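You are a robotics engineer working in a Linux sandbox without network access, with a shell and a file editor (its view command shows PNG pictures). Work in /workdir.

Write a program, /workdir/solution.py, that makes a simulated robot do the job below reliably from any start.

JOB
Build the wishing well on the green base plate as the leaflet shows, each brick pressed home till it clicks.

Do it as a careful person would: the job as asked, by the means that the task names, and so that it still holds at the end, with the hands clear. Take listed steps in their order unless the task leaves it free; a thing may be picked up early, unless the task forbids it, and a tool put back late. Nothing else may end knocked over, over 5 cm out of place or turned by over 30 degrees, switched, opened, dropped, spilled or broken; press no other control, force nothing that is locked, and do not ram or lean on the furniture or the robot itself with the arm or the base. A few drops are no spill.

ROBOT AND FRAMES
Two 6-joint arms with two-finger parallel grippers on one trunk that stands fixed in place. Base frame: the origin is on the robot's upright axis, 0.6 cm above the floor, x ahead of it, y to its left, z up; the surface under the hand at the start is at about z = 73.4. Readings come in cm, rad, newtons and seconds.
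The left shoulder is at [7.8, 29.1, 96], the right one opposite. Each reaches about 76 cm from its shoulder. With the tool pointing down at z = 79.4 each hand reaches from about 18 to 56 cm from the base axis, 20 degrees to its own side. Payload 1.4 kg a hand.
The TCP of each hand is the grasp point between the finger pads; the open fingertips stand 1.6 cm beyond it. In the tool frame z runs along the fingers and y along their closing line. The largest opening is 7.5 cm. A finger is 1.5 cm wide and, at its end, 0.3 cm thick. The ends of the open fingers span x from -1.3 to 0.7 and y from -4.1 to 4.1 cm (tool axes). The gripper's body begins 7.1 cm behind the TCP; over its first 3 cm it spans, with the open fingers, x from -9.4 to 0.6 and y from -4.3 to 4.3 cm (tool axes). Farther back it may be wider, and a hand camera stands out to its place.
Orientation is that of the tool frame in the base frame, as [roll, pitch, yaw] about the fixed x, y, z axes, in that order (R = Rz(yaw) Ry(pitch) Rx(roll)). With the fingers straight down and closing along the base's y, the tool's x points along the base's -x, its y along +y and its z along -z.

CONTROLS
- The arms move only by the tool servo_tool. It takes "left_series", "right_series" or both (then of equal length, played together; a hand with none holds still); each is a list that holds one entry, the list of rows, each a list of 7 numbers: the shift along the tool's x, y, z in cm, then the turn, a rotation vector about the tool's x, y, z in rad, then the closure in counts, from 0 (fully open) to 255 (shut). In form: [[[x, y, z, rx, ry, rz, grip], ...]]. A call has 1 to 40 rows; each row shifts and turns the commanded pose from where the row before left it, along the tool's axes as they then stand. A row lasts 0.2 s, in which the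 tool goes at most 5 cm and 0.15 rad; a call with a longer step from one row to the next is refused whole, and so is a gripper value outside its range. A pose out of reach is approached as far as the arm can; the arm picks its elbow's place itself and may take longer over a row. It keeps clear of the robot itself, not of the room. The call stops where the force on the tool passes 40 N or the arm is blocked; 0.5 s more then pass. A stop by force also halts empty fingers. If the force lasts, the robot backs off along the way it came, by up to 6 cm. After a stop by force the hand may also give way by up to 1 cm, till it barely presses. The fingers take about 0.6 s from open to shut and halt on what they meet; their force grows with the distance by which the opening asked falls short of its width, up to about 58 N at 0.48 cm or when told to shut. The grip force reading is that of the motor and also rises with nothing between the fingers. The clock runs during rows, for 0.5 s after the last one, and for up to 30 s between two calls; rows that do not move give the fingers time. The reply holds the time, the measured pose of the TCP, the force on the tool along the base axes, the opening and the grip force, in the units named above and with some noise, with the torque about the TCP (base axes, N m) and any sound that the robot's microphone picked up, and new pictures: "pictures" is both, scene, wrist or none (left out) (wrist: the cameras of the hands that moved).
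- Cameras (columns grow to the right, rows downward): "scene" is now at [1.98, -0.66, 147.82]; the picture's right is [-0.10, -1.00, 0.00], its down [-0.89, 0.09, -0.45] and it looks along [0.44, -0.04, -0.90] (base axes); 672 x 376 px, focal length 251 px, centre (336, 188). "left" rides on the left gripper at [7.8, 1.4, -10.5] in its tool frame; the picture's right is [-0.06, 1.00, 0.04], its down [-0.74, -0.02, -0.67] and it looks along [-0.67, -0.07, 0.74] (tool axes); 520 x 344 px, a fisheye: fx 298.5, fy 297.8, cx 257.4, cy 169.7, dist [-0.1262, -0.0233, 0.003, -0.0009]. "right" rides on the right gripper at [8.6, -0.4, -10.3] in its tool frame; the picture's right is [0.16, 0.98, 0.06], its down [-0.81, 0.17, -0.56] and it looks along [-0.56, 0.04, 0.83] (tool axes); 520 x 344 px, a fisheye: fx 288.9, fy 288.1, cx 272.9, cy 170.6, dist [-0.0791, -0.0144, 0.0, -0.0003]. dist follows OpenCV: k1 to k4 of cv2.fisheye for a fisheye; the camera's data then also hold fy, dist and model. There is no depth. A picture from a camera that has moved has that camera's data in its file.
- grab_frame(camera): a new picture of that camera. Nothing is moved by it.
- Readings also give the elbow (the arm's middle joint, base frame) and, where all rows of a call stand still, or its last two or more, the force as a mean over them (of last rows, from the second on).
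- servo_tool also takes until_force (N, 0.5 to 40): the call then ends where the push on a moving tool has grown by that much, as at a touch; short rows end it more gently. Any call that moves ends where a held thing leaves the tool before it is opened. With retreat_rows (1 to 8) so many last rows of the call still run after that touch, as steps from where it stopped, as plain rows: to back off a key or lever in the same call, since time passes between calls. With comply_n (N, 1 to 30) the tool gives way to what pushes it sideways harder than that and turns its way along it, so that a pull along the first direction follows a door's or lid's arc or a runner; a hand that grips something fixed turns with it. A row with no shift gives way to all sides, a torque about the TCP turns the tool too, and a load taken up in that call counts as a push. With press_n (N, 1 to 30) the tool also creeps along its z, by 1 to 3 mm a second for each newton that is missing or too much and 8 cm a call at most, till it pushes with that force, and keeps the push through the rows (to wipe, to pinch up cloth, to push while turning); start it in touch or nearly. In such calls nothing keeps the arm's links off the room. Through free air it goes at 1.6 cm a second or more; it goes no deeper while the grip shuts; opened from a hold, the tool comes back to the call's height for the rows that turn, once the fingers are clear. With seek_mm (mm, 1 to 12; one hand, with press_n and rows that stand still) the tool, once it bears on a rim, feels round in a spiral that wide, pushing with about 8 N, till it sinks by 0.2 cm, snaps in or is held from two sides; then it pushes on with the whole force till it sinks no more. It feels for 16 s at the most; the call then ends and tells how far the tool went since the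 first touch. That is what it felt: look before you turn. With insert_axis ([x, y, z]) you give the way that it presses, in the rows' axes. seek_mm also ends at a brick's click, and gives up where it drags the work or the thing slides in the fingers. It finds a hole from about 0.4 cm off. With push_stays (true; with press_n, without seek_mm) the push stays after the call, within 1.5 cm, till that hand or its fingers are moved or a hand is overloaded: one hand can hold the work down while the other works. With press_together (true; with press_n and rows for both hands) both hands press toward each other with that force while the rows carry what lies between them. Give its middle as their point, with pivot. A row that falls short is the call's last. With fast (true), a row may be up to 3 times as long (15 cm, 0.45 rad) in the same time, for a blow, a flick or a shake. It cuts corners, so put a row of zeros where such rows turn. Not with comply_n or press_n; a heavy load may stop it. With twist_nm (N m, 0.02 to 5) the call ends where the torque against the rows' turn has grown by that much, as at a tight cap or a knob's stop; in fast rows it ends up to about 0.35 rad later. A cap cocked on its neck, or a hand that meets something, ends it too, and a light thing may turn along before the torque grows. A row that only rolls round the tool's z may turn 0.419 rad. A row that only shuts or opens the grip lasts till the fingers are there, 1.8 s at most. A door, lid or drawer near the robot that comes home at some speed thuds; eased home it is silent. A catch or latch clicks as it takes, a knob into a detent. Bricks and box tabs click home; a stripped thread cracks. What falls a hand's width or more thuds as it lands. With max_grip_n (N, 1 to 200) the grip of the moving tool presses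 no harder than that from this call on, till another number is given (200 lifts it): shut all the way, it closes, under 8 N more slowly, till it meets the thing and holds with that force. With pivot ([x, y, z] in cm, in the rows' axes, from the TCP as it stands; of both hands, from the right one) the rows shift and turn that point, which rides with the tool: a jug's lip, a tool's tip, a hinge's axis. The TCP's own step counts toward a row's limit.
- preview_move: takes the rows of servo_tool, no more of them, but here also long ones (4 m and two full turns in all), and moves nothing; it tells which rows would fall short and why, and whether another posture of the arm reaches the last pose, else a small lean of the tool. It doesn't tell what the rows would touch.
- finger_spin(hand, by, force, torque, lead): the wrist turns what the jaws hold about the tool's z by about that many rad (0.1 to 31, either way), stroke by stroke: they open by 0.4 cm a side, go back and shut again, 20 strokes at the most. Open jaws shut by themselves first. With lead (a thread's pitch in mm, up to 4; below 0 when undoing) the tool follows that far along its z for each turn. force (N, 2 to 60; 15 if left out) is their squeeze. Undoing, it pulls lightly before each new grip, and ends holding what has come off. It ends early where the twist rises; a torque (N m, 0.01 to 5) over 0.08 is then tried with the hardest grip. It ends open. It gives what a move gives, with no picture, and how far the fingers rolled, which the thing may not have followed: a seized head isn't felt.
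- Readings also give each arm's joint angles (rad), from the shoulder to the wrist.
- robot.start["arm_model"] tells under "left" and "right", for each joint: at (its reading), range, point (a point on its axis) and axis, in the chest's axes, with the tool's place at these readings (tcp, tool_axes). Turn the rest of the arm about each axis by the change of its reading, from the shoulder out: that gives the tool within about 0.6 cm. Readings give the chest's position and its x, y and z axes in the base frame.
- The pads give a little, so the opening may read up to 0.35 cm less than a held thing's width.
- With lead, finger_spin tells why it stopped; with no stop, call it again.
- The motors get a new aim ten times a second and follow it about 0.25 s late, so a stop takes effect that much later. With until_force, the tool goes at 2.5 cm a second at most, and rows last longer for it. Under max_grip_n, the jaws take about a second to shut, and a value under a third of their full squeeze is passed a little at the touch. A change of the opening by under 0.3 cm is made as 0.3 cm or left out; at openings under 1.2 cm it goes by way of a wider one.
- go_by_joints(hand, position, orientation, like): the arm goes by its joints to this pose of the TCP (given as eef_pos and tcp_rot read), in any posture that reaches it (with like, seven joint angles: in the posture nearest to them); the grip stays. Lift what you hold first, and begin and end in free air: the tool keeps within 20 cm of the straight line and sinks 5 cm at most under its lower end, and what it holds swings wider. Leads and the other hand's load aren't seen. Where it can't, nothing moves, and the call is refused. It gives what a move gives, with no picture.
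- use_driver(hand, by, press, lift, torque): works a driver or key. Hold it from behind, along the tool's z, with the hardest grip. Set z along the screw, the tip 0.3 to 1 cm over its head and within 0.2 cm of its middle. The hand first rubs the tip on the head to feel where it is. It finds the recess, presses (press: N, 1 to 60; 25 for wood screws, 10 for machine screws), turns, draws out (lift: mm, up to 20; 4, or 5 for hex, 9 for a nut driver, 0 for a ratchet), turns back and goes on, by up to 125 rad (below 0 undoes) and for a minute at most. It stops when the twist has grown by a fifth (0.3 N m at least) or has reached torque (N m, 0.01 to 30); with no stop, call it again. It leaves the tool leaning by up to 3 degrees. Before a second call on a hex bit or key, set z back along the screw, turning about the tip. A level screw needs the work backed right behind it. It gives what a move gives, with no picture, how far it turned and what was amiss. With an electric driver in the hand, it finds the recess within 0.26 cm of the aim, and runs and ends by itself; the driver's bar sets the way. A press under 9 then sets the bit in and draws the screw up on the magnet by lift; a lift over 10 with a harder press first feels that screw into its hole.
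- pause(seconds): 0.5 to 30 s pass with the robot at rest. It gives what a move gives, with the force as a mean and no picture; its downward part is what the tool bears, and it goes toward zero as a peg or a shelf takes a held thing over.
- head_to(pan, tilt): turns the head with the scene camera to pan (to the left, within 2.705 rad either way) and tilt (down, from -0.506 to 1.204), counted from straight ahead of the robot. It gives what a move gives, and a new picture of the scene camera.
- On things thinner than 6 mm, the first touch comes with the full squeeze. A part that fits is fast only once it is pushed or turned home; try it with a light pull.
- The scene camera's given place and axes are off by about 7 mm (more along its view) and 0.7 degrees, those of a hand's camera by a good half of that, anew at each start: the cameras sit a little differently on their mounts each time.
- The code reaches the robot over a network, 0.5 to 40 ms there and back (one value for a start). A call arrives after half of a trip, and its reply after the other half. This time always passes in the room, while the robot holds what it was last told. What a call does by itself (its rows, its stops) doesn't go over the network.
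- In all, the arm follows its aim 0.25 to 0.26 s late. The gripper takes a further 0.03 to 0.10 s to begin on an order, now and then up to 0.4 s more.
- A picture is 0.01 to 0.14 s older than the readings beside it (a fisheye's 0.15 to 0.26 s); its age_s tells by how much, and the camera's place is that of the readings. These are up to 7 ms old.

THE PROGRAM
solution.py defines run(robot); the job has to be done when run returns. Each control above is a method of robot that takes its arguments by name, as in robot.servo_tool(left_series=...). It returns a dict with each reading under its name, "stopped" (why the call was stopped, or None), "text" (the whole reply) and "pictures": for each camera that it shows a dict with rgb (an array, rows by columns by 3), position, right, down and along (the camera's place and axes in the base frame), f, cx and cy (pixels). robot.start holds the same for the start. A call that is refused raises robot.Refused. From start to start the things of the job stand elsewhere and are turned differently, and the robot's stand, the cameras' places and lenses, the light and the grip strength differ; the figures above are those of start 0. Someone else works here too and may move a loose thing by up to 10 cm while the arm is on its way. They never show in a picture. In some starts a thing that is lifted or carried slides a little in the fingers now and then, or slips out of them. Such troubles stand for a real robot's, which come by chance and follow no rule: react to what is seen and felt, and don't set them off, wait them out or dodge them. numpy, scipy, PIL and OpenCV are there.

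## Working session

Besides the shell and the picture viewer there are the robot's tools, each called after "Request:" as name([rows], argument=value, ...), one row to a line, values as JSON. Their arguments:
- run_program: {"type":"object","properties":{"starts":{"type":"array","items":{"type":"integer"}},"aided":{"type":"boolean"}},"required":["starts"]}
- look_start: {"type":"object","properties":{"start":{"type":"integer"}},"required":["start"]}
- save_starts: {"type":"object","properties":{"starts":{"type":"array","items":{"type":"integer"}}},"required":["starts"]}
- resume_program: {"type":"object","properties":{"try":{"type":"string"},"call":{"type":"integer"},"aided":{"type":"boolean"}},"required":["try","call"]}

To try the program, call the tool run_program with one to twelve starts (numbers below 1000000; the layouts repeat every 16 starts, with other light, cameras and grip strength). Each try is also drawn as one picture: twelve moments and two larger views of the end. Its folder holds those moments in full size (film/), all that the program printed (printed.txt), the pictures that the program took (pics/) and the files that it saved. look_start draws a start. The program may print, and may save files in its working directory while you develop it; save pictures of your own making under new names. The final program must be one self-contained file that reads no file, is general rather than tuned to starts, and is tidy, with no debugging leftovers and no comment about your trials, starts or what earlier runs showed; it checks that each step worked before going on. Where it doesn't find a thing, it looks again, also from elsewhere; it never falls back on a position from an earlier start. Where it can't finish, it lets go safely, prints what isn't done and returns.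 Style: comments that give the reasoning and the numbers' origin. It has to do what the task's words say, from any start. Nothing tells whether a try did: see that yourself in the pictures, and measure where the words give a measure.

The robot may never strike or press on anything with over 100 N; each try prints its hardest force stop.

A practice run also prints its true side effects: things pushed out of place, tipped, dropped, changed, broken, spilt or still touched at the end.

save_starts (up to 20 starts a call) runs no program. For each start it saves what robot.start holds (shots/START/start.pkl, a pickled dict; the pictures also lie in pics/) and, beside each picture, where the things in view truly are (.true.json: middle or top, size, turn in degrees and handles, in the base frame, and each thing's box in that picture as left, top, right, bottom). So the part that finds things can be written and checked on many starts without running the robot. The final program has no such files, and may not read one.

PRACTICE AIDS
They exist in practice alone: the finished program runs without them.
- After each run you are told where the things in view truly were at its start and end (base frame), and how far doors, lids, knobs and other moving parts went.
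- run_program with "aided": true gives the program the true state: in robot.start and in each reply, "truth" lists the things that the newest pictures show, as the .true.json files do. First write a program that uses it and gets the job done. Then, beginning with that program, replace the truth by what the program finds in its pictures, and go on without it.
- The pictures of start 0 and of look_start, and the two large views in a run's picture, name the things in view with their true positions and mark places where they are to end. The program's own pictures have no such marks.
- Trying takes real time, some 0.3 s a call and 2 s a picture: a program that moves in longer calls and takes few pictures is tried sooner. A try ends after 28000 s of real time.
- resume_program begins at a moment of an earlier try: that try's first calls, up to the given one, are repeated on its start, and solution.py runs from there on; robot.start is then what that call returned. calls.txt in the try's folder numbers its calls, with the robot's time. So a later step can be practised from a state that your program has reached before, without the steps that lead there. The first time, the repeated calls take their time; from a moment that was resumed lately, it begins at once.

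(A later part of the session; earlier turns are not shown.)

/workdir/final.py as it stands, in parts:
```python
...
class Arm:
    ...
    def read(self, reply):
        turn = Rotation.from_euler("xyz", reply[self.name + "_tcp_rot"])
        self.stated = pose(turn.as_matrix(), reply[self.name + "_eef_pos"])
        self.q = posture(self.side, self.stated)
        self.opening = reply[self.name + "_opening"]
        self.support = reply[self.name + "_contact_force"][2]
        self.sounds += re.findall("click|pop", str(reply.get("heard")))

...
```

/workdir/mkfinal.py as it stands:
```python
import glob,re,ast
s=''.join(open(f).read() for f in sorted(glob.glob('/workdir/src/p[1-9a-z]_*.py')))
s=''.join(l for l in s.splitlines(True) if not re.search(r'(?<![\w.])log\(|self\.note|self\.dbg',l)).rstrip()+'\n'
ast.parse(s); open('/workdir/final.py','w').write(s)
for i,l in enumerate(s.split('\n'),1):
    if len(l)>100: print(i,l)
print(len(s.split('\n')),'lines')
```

```bash
cd /workdir; sed -n 1830,2331p final.py
```

```text
            hx, hy = tray.half
            points = [apply(tray.frame, [x, y, 0])
                      for x in (-hx - 4, -4, hx - 6) for y in np.linspace(-hy - 4, hy + 6, count)]
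            points.sort(key=lambda point: norm(point - self.last_seen))
            first = [np.r_[self.last_seen[:2], tray.frame[2, 3]], site.plate[:3, 3]]
            site.sweep(first + points, distance, turn, lambda: len(known(CLEAR_MATCH)) >= goal)
        if not known():
            raise Trouble(f"no {kind.name} is to be seen")
        # The set has no spares, so any beyond those still needed are chance patterns.
        bricks = sorted(known(), key=lambda brick: -brick.match)[:needed]
        return [brick for brick in bricks if site.on_plate(brick.middle)] or bricks

    def look_at(self, arm, brick, T):
        """Hovers over the pose T and looks whether the brick is still there, and what is by it."""
        self.last_seen, arm.gap = brick.middle, 6.0
        back = 2.2 * brick.kind.long * T[:2, 0]  # else its near end would be outside the picture
        self.site.travel(arm, shift(*back, 5.5) @ T)
        self.site.scan(arm.look(), brick.middle)
        if self.site.on_plate(brick.middle) and brick in self.site.stock:
            self.site.stock.remove(brick)  # among built-in bricks, only a fresh sight will do
        for other in self.site.stock:
            if other.kind is brick.kind and norm(other.middle - brick.middle) < 3:
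                return other
        raise Trouble(f"the {brick.kind.name} is not where it was")

    def refine(self, arm, brick, reach, height_spread):
        """Measures a loose brick's pose again from close by."""
        view = arm.look()
        seen = refitted(view, brick, reach, height_spread)
        needed = FAINT_MATCH * view.shows(brick.kind, inv(view.camera) @ seen.pose)
        if seen.match < needed or abs(seen.bottom - brick.bottom) > 1:
            self.site.stock.remove(brick)
            raise Trouble(f"the {brick.kind.name} has moved")
        brick.pose = seen.pose

    def straddle(self, arm, brick, grasp):
        """Lowers the open fingers round the brick, measuring it anew on the way."""
        hold = tip_corners(brick.pose @ grasp.T)[:, 2].min() - brick.bottom
        depth = brick.top - brick.bottom - hold
        self.site.travel(arm, raised(approach(brick, grasp), depth + 1))
        self.refine(arm, brick, 2, 0.3)
        T = approach(brick, grasp)
        arm.settle(raised(T, depth + 0.3))
        # Pictures leave the height 2 mm open, so for a low hold the tips feel for the ground.
        feel = hold < 0.33
        touched = arm.sink(raised(T, -1.8 * feel))
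        above = tip_corners(arm.pose)[:, 2].min() - brick.bottom
        if touched and above > max(0.5, hold + 0.3):
            raise Trouble("the fingers came down on something")
        if feel:
            brick.pose = raised(brick.pose, max(above, -0.2))
        self.refine(arm, brick, 1.2, 0.02 if feel else 0.1)
        brick.pose = raised(brick.pose, 0.07 * feel)  # what the arm bends under that touch
        T = approach(brick, grasp)
        for _ in range(5):
            arm.settle(T)
            miss = (arm.pose - T)[:3, 3]
            if norm(miss[:2]) < 0.2 and abs(miss[2]) < (0.07 if feel else 0.12):
                break
        arm.play([arm.angles(T)])  # joints that are left wound up slip on as the fingers shut

    def close_on(self, kind, grasp):
        """Shuts the fingers, which have to halt at a brick's width."""
        grasp.arm.grip(0)
        if not 2.8 < grasp.arm.opening < 3.3 + abs(grasp.skew) / 15:
            self.let_go(grasp.arm)
            raise Trouble(f"the fingers did not get hold of the {kind.name}")

    def pick(self, move, seats):
        """Takes the brick up. Returns the move as it is after a close look at the brick."""
        arm, site = move.grasp.arm, self.site
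        self.planner.failures.append(approach(move.brick, move.grasp))
        brick = self.look_at(arm, move.brick, approach(move.brick, move.grasp))
        self.planner.failures.pop()
        move = self.planner.choose([brick], seats, arm)
        if move.brick is None:
            raise Trouble(f"the {brick.kind.name} needs another plan")
        grasp, kind, obstacles = move.grasp, brick.kind, site.obstacles(brick)
        self.planner.failures.append(approach(brick, grasp))
        # The room beside the brick is shared evenly between it and its neighbours.
        room = obstacles.gap(approach(brick, grasp), hand_balls(arm, 2 * PITCH))
        arm.gap = 2 * PITCH + np.clip(room, 0.7, 1.8) + abs(grasp.skew) / 30
        self.straddle(arm, brick, grasp)
        site.stock.remove(brick)
        self.close_on(kind, grasp)
        # Closing has centred the brick between the fingers and squared it to them.
        slack = offset(arm.pose, approach(brick, grasp)) * [1, 0, 1, 0, 1, 0]
        arm.load = Brick(kind, nudge(slack) @ inv(grasp.T))
        self.origin = arm.pose @ arm.load.pose
        arm.move(raised(arm.pose, 3))
        self.see_load(arm, arm.look())
        self.planner.failures.pop()
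        return move

    def see_load(self, arm, view, others=()):
        """Measures how the brick sits in the fingers; it may have slid or tipped."""
        kind, before = arm.load.kind, arm.load.pose
        if arm.opening < 2.7:
            raise Trouble(f"the {kind.name} has slipped from the fingers")
        pads, to_camera = shift(0, 0, TIP_Z - 0.5), inv(arm.mount)

        def slip(T):
            return offset(pads, arm.mount @ T @ inv(before) @ pads)

        def fitted(T, spread):
            T, gain = view.fit(alone(kind), T, lambda T: slip(T) / spread, view.hand + list(others))
            # A hard shadow can look like a tip, and a neighbour's studs like a slide.
            doubt = 1 + 1.5 * norm(slip(T)[3:]) + 0.7 * norm(slip(T)[:3])
            return gain * view.search(alone(kind), T, 0, view.hand)[0] / doubt, T

        tries = []
        for angle in np.array([0, -7, 7, -15, 15, -25, 25]) * DEG:
            tipped = pads @ pose(rot_y(angle)) @ inv(pads) @ before
            match, T = view.search(alone(kind), to_camera @ tipped, 0.9, view.hand)
            tries.append((match - 0.3 * abs(angle), T))
        score, T = fitted(to_camera @ before, [0.3, 0.1, 0.12, 0.02, 0.015, 0.05])
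        choices = [(1.15 * score, T)]  # another pose has to be clearly better than the old one
        for _, T in ranked(tries)[-2:]:
            if norm(offset(choices[0][1], best(tries)[1])) > 0.15:
                choices.append(fitted(T, [0.3, 0.1, 0.4, 0.02, 0.15, 0.05]))
        arm.load.pose = arm.mount @ right_row(view, kind, best(choices)[1], others)

    def let_go(self, arm):
        """Opens and lifts the hand. Fingers that jam between studs come free as they shut and
        open again a little higher."""
        if not arm.gap:  # let go under load, a brick may spring away
            arm.push(0.5 * UP, tool_tip(arm.pose))
        arm.load, gap = None, arm.gap or np.clip(arm.opening + 1, LOOSE, WIDEST)
        for _ in range(4):
            arm.grip(gap)
            if arm.opening > 3.6:
                arm.move(raised(arm.pose, 4.5), pace=1.5)
                return
            arm.settle(raised(arm.pose, 0.4), free=False)
            arm.grip(0)
        raise Trouble("the fingers do not open")

    def set_down(self, arm, spot):
        """Sets the brick down loose, at about that pose. If the way down is blocked there, it
        goes back to where it was taken."""
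        load = arm.load
        for spot in (spot, self.origin):
            T, self.last_seen = spot @ inv(load.pose), spot[:3, 3]
            self.site.travel(arm, raised(T, 2.5))
            arm.sink(raised(T, -2))
            if (arm.pose - T)[2, 3] < 1.2:
                break
            self.planner.failures += [T, T]
        if tilt_of(spot) < 10 * DEG:  # else it tips over, and has to be looked for
            self.site.stock.append(Brick(load.kind, levelled(arm.pose @ load.pose)))
        self.let_go(arm)

    def drag(self, arm, T, way):
        """Draws a thing along the ground, with the shut fingertips on its top (the tool at T).

        Returns the shift that the hand has made."""
        arm.gap = 0
        arm.move(raised(T, 1.5))
        arm.sink(raised(T, -1.6))
        start = arm.pose
        for share in np.linspace(0, 1, int(norm(way) / 2.1) + 2):
            arm.push(-2.5 * UP, tool_tip(arm.pose), arm.angles(shift(*way * share) @ start))
        gone = shift(*(arm.pose - start)[:2, 3], 0)
        arm.move(raised(arm.pose, 3))
        return gone

    def rake(self, brick):
        """Draws a brick to where it can be grasped."""
        arm, T, way = self.planner.rake(brick)
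        seen = self.look_at(arm, brick, raised(T, -1))
        seen.pose = self.drag(arm, shift(*seen.middle - brick.middle) @ T, way) @ seen.pose

    def draw_plate(self, way):
        """Draws the base plate along by what stands highest on it."""
        site = self.site
        top = max((apply(site.plate @ T, kind.top * UP) for kind, T, _ in site.well),
                  key=lambda point: point[2] - point[0] / 100)
        arm, T = self.planner.touch(top, site.obstacles())
        if arm is None:
            raise Trouble("no hand gets at the base plate")
        site.travel(arm, raised(T, 3))
        site.track(arm.look(), ())
        self.draws += 1
        site.plate, site.vouched = self.drag(arm, T, way) @ site.plate, False
        arm.gap = WIDEST
        site.relocate(arm)

    # ---- Seating it ----

    def neighbours(self, seat):
        """(direction, height) of the bricks that a seat touches at its sides."""
        beside = []
        for other, T, _ in self.site.well:
            if abs((T - seat)[2, 3]) < 0.1 and norm((T - seat)[:2, 3]) < 2.9 * PITCH:
                corners = apply(inv(seat) @ T, other.corners)[:, :2]
                beside.append((np.sign(corners).mean(0), other.height))
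        return beside

    def measure(self, arm, seat):
        """The step from the seat to the held brick, both seen in one picture, and the line of
        sight to it, scaled to a height of 1."""
        site, view = self.site, arm.look()
        site.track(view, moved(inv(arm.mount) @ arm.load.pose, alone(arm.load.kind)))
        self.see_load(arm, view, moved(inv(view.camera) @ site.plate, site.well))
        miss = offset(site.plate @ seat, arm.pose @ arm.load.pose)
        sight = miss[:3] - (inv(site.plate @ seat) @ view.camera)[:3, 3]
        return miss, sight / sight[2]

    def at_rest(self, seat, place, sight, lowest):
        """Where a brick most likely is that something bears over its seat.

        A picture tells a direction to half a millimetre and a distance three times worse. So
        the brick is put where on the line of sight it can rest: caught by the studs (down to
        the lowest height), on top of them, on a neighbour, or stuck between two."""
        beside, options = self.neighbours(seat), [(6, place)]
        for level in [*np.arange(STUD_H, lowest - 0.02, -0.03), *(height for _, height in beside)]:
            spot = place + sight * (level - place[2])
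            faults = [max(spot[:2] @ way, 0) for way, height in beside if height > level]
            faults.append(min((max(-spot[:2] @ way, 0) for way, height in beside
                               if height == level), default=0))
            faults.append(norm(spot[:2]) if level < STUD_H else 0.08)
            options.append((((level - place[2]) / 0.13) ** 2 + (norm(faults) / 0.05) ** 2, spot))
        return cheapest(options)[1]

    def slide(self, arm, seat, miss, stuck):
        """Slides the brick back by its miss, and a little more, while it bears on the studs.

        Friction makes the joints miss by a millimetre, and the studs allow half of that. But
        once they have caught the brick, the loose base plate just goes along with it. If it
        has been stuck, it goes farther, and along one row of studs and then the other."""
        goal, start = self.site.plate @ seat, arm.pose
        back = -miss[:2] * ((1, 1), (0, 1), (1, 0))[stuck]
        way = goal[:3, :2] @ back / (norm(back) + 1e-6)
        q = arm.angles(goal @ shift(*miss[:2] + back, miss[2]) @ inv(goal @ nudge(miss)) @ start)
        point = (start @ arm.load.pose)[:3, 3]
        for sideways in (0.4, 0.8, 1.2, 1.7, 2.3, 3):
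            arm.push(sideways * way - BEARING_DOWN * UP, point, q, pace=0.3)
            gone = ((arm.pose - start) @ arm.load.pose)[:3, 3]
            if gone @ way > norm(back) + 0.12 + 0.08 * stuck or gone[2] < -0.25:
                break

    def press(self, arm, point, forces):
        """Presses down harder and harder till it clicks, and eases off again.

        Then a held brick is let go before the load is gone: the unbending arm would prise it up."""
        for force in forces:
            arm.push(-force * UP, point, pace=0.9, still=1)
            if clicked(arm):
                break
        arm.push(-0.3 * force * UP, point, pace=2.5)
        arm.gap = LOOSE if arm.load and clicked(arm) else 0
        arm.push(-UP, point, pace=1.5)

    def berth(self, seat):
        """A brick comes down this far from its seat, so as to miss the neighbours' edges."""
        return -0.3 * sum((way for way, _ in self.neighbours(seat)), np.zeros(2))

    def tool_over(self, arm, seat, height):
        return self.site.plate @ seat @ shift(*self.berth(seat), height) @ inv(arm.load.pose)

    def bring_over(self, arm, seat):
        """Carries the brick to just over its seat, correcting by what the pictures show."""
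        shoulder = max((height for _, height in self.neighbours(seat)), default=0)
        summit = max(kind.top + (T - seat)[2, 3] for kind, T, _ in self.site.well)
        for _ in range(3):
            self.site.travel(arm, self.tool_over(arm, seat, summit + 1.6))
            if norm(self.measure(arm, seat)[0][:2]) < 1.2:
                break
        for _ in range(5):
            arm.settle(self.tool_over(arm, seat, shoulder + 0.85))
            self.measure(arm, seat)
            left = offset(self.tool_over(arm, seat, 0) @ arm.load.pose, arm.pose @ arm.load.pose)
            if norm(left[:2]) < 0.35 and norm(left[3:]) < 2.5 * DEG:
                return
        raise Trouble(f"the {arm.load.kind.name} does not come to rest over its seat")

    def feel_for_studs(self, arm, seat):
        """Lowers the held brick, and slides it till the studs catch it. Returns its height.

        A picture hardly tells a near miss from a catch, so it has to stay put through a slide."""
        kind, slid, stuck, place = arm.load.kind, False, 0, 9 * UP
        for _ in range(12):
            if place[2] > STUD_H + 0.01:
                arm.sink(self.tool_over(arm, seat, 0))
            arm.push(-BEARING_DOWN * UP, (arm.pose @ arm.load.pose)[:3, 3])
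            miss, sight = self.measure(arm, seat)
            before, place = place, self.at_rest(seat, miss[:3], sight, 0.26)
            stuck = stuck + 1 if norm(place - before) < 0.07 else 0
            square = norm(place[:2]) < 0.15 and abs(miss[5]) < 0.04 / kind.half[0] ** 0.4
            caught = place[2] < STUD_H - 0.01 and (stuck > 1 or square and place[2] > 0.2)
            if clicked(arm) or slid and caught:
                return miss[2]
            if norm(place[:2]) > 0.7 or norm(miss[3:5]) > 6 * DEG or stuck > 2:
                arm.move(raised(arm.pose, 1), self.tool_over(arm, seat, place[2] + 0.8))
                self.measure(arm, seat)
                place = 9 * UP
            else:  # from a neighbour's top it has to go to its berth first
                aside = self.berth(seat) * (place[2] > STUD_H + 0.2)
                self.slide(arm, seat, np.r_[place[:2] - aside, place[2], miss[3:]], stuck)
                slid = True
        raise Trouble(f"the {kind.name} does not find its studs")

    def put_on(self, move):
        """Seats the held brick, presses it and lets go.

        A short brick that does not give way stands on top of the studs after all, and might fall
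        off if it were let go. With its height known, the picture tells how far it has to slide."""
        arm, seat, kind = move.grasp.arm, move.seat, move.brick.kind
        for _ in range(4):
            self.pending = None
            height = self.feel_for_studs(arm, seat)
            self.pending = move
            if kind is TILE:  # it is so low that the fingers would jam between the studs
                break
            self.press(arm, (arm.pose @ arm.load.pose)[:3, 3], PRESSES_HELD)
            if clicked(arm) or kind.long:
                break
            miss, sight = self.measure(arm, seat)
            if miss[2] < max(height - 0.1, 0.18):
                break
            miss[:3] += sight * (STUD_H - miss[2])
            self.slide(arm, seat, miss, 0)
        self.let_go(arm)

    def see_seat(self, arm, kind, seat):
        """The step from a seat to the brick that stands on it. None if there is none."""
        site, view = self.site, arm.look()
        site.track(view, moved(inv(view.camera) @ site.plate @ seat, alone(kind)))
        plate = inv(view.camera) @ site.plate
        well = moved(plate, site.well)
        match, T = view.search(alone(kind), plate @ seat @ shift(0, 0, 0.15), 0.6)
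        prior = near_to(plate @ seat, [0.2, 0.2, 0.3, 0.05, 0.05, 0.05])
        T = right_row(view, kind, view.fit(alone(kind), T, prior, view.hand + well)[0], well)
        miss = offset(plate @ seat, T)
        sight = miss[:3] - inv(plate @ seat)[:3, 3]
        miss[:3] = self.at_rest(seat, miss[:3], sight / sight[2], 0)
        aside = max(norm(miss[:2]), 0.1)  # the farther off, the more easily edges match by chance
        return miss if match > 0.2 + aside / 2 and aside < 0.6 and miss[2] > -0.3 else None

    def press_on_top(self, arm, point):
        """Presses on a point with the lower corner of the shut fingertips."""
        corners = tip_corners(arm.pose)
        share = np.clip(0.5 + (corners[0, 2] - corners[1, 2]) / 0.25, 0.1, 0.9)
        T = shift(*point - (1 - share) * corners[0] - share * corners[1]) @ arm.pose
        if arm.gap:
            arm.grip(0)
        arm.move(raised(T, 1.2))
        arm.sink(raised(T, -1.2))
        self.press(arm, apply(arm.pose @ inv(T), point), PRESSES_FREE)
        arm.move(raised(arm.pose, 2.5))

    def make_sure(self):
        """The pending brick has to look home and to have clicked.

        Till then it is pressed from above where it stands highest. A long one takes more force
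        than the arm may give, so it goes down end by end. One that will not sink is seated anew."""
        site, move = self.site, self.pending
        grasp, seat, arm, kind = move.grasp, move.seat, move.grasp.arm, move.brick.kind
        rounds = 6 if kind.long else 4
        for count in range(rounds + 1):
            above = raised(site.plate @ seat @ grasp.T, 4.5)
            if norm((arm.pose - above)[:3, 3]) > 2.5:
                site.travel(arm, above)
            miss = self.see_seat(arm, kind, seat)
            if miss is None:
                site.lost = clicked(arm)  # then it cannot have gone, so the view must be wrong
                if not site.lost:
                    self.pending, self.last_seen = None, (site.plate @ seat)[:3, 3]
                    site.stock.append(Brick(kind, raised(site.plate @ seat, STUD_H)))
                raise Trouble(f"the {kind.name} is not on its seat")
            # Clicks at the same moment are heard as one, so after pops the last sound decides.
            heard = clicked(arm) or (arm.sounds[-1:] == ["click"] and self.presses > 1)
            askew = norm(miss[3:5]) > 5 * DEG or abs(miss[5]) > 3 * DEG
            aside, proud = norm(miss[:2]), miss[2]
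            if aside < 0.2 and proud < 0.2 and (heard or self.presses > 11 and not askew):
                if not heard:
                    print(f"The {kind.name} sits flush, but no click was heard.")
                site.well.append((kind, seat, len(site.well)))
                self.to_do = [entry for entry in self.to_do if norm((entry[2] - seat)[:3, 3]) > 0.1]
                self.pending, self.searches, site.vouched = None, 0, False
                self.planner.forgive_seats()
                return
            if aside > 0.15 or proud > 0.5 or count >= rounds / 2 and (askew or proud > 0.25):
                break
            if count == rounds:
                raise Trouble(f"the {kind.name} does not click")
            spot = np.clip(np.array([-miss[4], miss[3]]) / (3 * DEG), -0.55, 0.55)
            if kind.long:
                spot[0] = 3.0 * (-1) ** count
            elif kind is SLOPE:
                spot[0] = -0.45
            self.press_on_top(arm, apply(site.plate @ seat, [*spot, proud + kind.top]))
            self.presses += 1
        T, arm.gap = levelled(site.plate @ seat @ nudge(miss)) @ grasp.T, LOOSE
        arm.move(raised(T, kind.top + 0.5))
        arm.sink(T)
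        self.close_on(kind, grasp)
        arm.load = Brick(kind, inv(grasp.T))
        self.put_on(move)

    # ---- The whole job ----

    def advance(self):
        """Makes one move toward the next brick of the leaflet."""
        if self.pending:
            self.make_sure()
            return
        step, kind, _ = self.to_do[0]
        seats = [seat for s, k, seat in self.to_do if (s, k) == (step, kind)]
        bricks, middle = self.find(kind), self.site.plate[:3, 3]
        nearer = rot_z(bearing(self.site.nearest_arm(middle), middle)) @ [-DRAW, 0, 0]
        if self.draws < 3 and self.planner.eased_by(nearer, kind, seats):
            self.draw_plate(nearer)
            return
        move = self.planner.choose(bricks, seats)
        if move.brick is None:
            self.rake(min(bricks, key=lambda brick: brick.middle[0]))
            return
        arm = move.grasp.arm
        move = self.pick(move, seats)
        if move.seat is None:
            self.set_down(arm, move.spot)
            return
        self.planner.failures.append(self.site.plate @ move.seat @ move.grasp.T)
        self.bring_over(arm, move.seat)
        arm.sounds, self.presses = [], 0
        self.put_on(move)
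        self.planner.failures.pop()

    def recover(self):
        """Empties the hands, gently, and lifts them clear. A brick that has touched its studs is
        left there, since it may hold fast and would take the loose base plate along."""
        site = self.site
        site.astray = self.to_do[0][1] if self.to_do else None
        for arm in site.working[:]:
            arm.regain_aim()
            if arm.load and self.pending:
                self.let_go(arm)
            elif arm.load:
                arm.grip(0)
                if arm.opening < 1.5:
                    arm.load, self.last_seen = None, tool_tip(arm.pose)
            if site.tray and tool_tip(arm.pose)[2] < site.plate[2, 3] + 16:
                arm.move(raised(arm.pose, 3.5))
            if site.lost:
                site.relocate(arm)
            if arm.load:
                tool = inv(arm.load.pose)
                ways = self.planner.set_downs(arm.load.kind, arm, tool, site.obstacles())
                self.set_down(arm, cheapest([(0 if site.lost else np.inf, self.origin), *ways])[1])
        if site.lost:
            site.overlook()
            site.relocate(site.nearest_arm(site.plate[:3, 3]))
        if site.lost:
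            raise Trouble("the base plate is not to be made out")

    def persist(self, action, done, tries):
        """Repeats an action till its purpose is served, putting things right after a mishap."""
        reasons, tidy = ["it took too many moves"], True
        for _ in range(tries):
            try:
                if not tidy:
                    self.recover()
                tidy = True
                action()
                if done():
                    return
            except (Trouble, self.robot.Refused) as trouble:
                reasons.append(str(trouble))
                tidy = False
                if reasons.count(str(trouble)) > 4:
                    break
        with suppress(Trouble, self.robot.Refused):
            self.recover()
        raise Trouble(reasons[-1])

    def take_stock(self):
        site = self.site
        hx, side = site.tray.half[0], site.working[0].side
        self.planner.face_plate()
        self.last_seen = site.plate[:3, 3]
        site.sweep([apply(site.tray.frame, [x, y * side, 0])
                    for y in (28, 0, -28) for x in (1 - hx, hx - 9)[::1 if y else -1]], 29)

    def build(self):
        try:
            self.persist(self.site.get_bearings, lambda: True, 4)
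            self.persist(self.take_stock, lambda: True, 3)
            while self.to_do:
                left = len(self.to_do)
                self.persist(self.advance, lambda: len(self.to_do) < left, 20)
            print("The wishing well is built.")
        except Trouble as trouble:
            print(f"Stopped, since {trouble}. Not built in:",
                  ", ".join(f"{kind.name} (step {step})" for step, kind, _ in self.to_do))
        for arm in self.site.working[:]:
            with suppress(Trouble):
                self.persist(lambda: self.site.park(arm), lambda: True, 3)


def run(robot):
    Builder(robot).build()
```

```bash
cd /workdir; for n in "192 133" "192 231" "202 134" "202 244"; do set -- $n; echo "== $1 $2"; grep -n -B9 -A4 "^$2 TROUBLE" runs/034_start$1/exp.txt | cut -c1-190; done
```

```text
== 192 133
54-100     rests [1.  1.8 4.2]
55-103    slide 0 1.2 [-2.1 -4.2 -0.3]
56-105    miss [ 0.0 -0.1  3.7|-1.1  0.2 -0.1] hand [-0.0 -0.0  0.1| 0.1 -0.1  0.0] m0.48
57-105     rests [ 0.1 -0.1  3.6]
58-108    press 23 [] [-2.1 -0.8 -1.5]
59-114    check [-0.1  0.0  3.3|-1.3  0.2  0.0] rawz 3.8 m0.58 []
60-122    press 36 [] [-3.4 -3.2 -8.4]
61-127    check [-0.2  0.2  3.0| 4.0  2.4  0.0] rawz 3.5 m0.50 []
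62-133       ! stopped in row 5 (right hand): the force on the tool passed its limit at 40 N (the readings are from after the stop); the commanded pose is now the measured one stopped in row
63:133 TROUBLE the right arm stopped (stopped in row 5 (right hand): the force on the tool passed its limit at 40 N (the readings are from after the stop); the commanded pose is now the meas
64-136    check [-0.1  0.0  1.5|-1.8 -0.9  0.0] rawz 1.7 m0.55 []
65-144    press 36 [] [-4.2 -3.6 -8.2]
66-149    check [-0.0  0.1  0.9| 1.5  0.5  0.0] rawz 1.3 m0.50 []
67-157    press 36 [] [-6.9 -4.8 -6.7]
== 192 231
83-205    miss [-0.5 -1.5 15.0|-0.2  0.4  0.2] hand [-0.0 -0.0 -0.1| 0.1 -0.0  0.0] m0.56
84-209    miss [ 0.1 -3.7  4.0|-0.2  0.1 -0.1] hand [ 0.0  0.0 -0.0| 0.0  0.1 -0.0] m0.55
85-209     rests [-0.1 -3.7  4.2]
86-213    slide 0 1.7 [-1.6  6.8 -0.4]
87-215    miss [ 0.3 -0.2  3.2| 0.5  0.1 -0.0] hand [ 0.0  0.0  0.0|-0.3  0.1  0.1] m0.55
88-215     rests [ 0.2 -0.3  3.3]
89-218    press 23 [] [-2.8 -1.1 -2.5]
90-224    check [-0.1 -0.2  3.0| 0.8  0.2  0.0] rawz 3.0 m0.55 []
91-231       ! stopped in row 6 (right hand): the force on the tool passed its limit at 49 N (the readings are from after the stop); the commanded pose is now the measured one stopped in row
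92:231 TROUBLE the right arm stopped (stopped in row 6 (right hand): the force on the tool passed its limit at 49 N (the readings are from after the stop); the commanded pose is now the meas
93-234    check [ 0.1 -0.2  0.6| 0.4  0.9 -0.1] rawz 0.8 m0.53 []
94-241    press 36 [] [-4.5 -6.1 -7.7]
95-246    check [-0.0 -0.2  0.6| 0.3  1.1 -0.1] rawz 1.0 m0.54 []
96-254    press 36 [] [-7.1 -5.2 -8.3]
== 202 134
54-100     rests [-0.7  3.   4.2]
55-103    slide 0 1.2 [ 0.5 -6.  -0.8]
56-105    miss [-0.1  0.2  3.4|-0.4  0.2 -0.0] hand [ 0.0 -0.0 -0.1| 0.0  0.0  0.0] m0.48
57-105     rests [0.1 0.2 3.3]
58-108    press 23 [] [-2.1  2.5 -3.4]
59-114    check [ 0.1  0.1  3.0|-0.6  0.0 -0.1] rawz 3.1 m0.55 []
60-123    press 36 [] [ -8.3  -2.1 -13.2]
61-128    check [ 0.1  0.1  3.0| 2.7  2.5 -0.0] rawz 3.2 m0.55 []
62-134       ! stopped in row 5 (left hand): the force on the tool passed its limit at 40 N (the readings are from after the stop); the commanded pose is now the measured one stopped in row 
63:134 TROUBLE the left arm stopped (stopped in row 5 (left hand): the force on the tool passed its limit at 40 N (the readings are from after the stop); the commanded pose is now the measur
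64-137    check [-0.1  0.0  1.5|-2.7 -0.8 -0.1] rawz 1.9 m0.57 []
65-145    press 36 [] [ -9.6  -2.9 -13.6]
66-150    check [-0.1  0.0  0.9| 1.1  0.5 -0.1] rawz 1.4 m0.62 []
67-157    press 36 [] [-6.1  3.5 -9.6]
== 202 244
89-208     rests [0.3 1.2 4.2]
90-213    slide 0 2.3 [-1.3 -7.3 -0.7]
91-215    miss [ 0.5  0.4  4.1|-1.0  0.1 -0.1] hand [ 0.0 -0.0 -0.0| 0.1  0.1 -0.0] m0.64
92-215     rests [0.  0.3 3.6]
93-218    press 23 [] [-1.8 -1.9 -4.7]
94-224    check [ 0.2  0.2  3.3|-1.1  0.0 -0.0] rawz 4.0 m0.70 []
95-233    press 36 [] [ -6.3  -1.7 -13.8]
96-238    check [ 0.3  0.2  3.0| 2.0  2.1  0.0] rawz 4.1 m0.59 []
97-244       ! stopped in row 5 (right hand): the force on the tool passed its limit at 40 N (the readings are from after the stop); the commanded pose is now the measured one stopped in row
98:244 TROUBLE the right arm stopped (stopped in row 5 (right hand): the force on the tool passed its limit at 40 N (the readings are from after the stop); the commanded pose is now the meas
99-247    check [ 0.2  0.1  1.2|-1.9 -1.0 -0.0] rawz 1.8 m0.63 []
100-254    press 36 [] [ -4.4  -3.8 -14.1]
101-259    check [ 0.3  0.3  0.9| 0.3  0.6 -0.1] rawz 1.7 m0.63 []
102-266       !  heard: click
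```

```bash
cd /workdir; python mkfinal.py; python tmp/lint.py final.py | grep -v "'side'"; cp final.py solution.py; python -c "import ast;ast.parse(open('solution.py').read());print('ok')"; grep -nE "open\(|pickle|log\(|dbg|truth|import os|import sys" solution.py; cmp final.py solution.py && echo same; ls runs | tail -3
```

```text
2332 lines
UNDEFINED .Brick.top self
unused global run
unused attrs set()
self attrs undefined set()
ok
547:        gain = np.log(((blank_rest ** 2).mean(2) + GRAIN ** 2) / spread).sum()
1097:    tone, ground = (np.log(view.balanced[region][zone] + 12) @ OPPONENT.T
1119:    _, red, yellow = cv2.split(np.log(cv2.GaussianBlur(view.balanced, (0, 0), 1) + 12) @ OPPONENT.T)
same
034_start203
034_start204
034_start207
```

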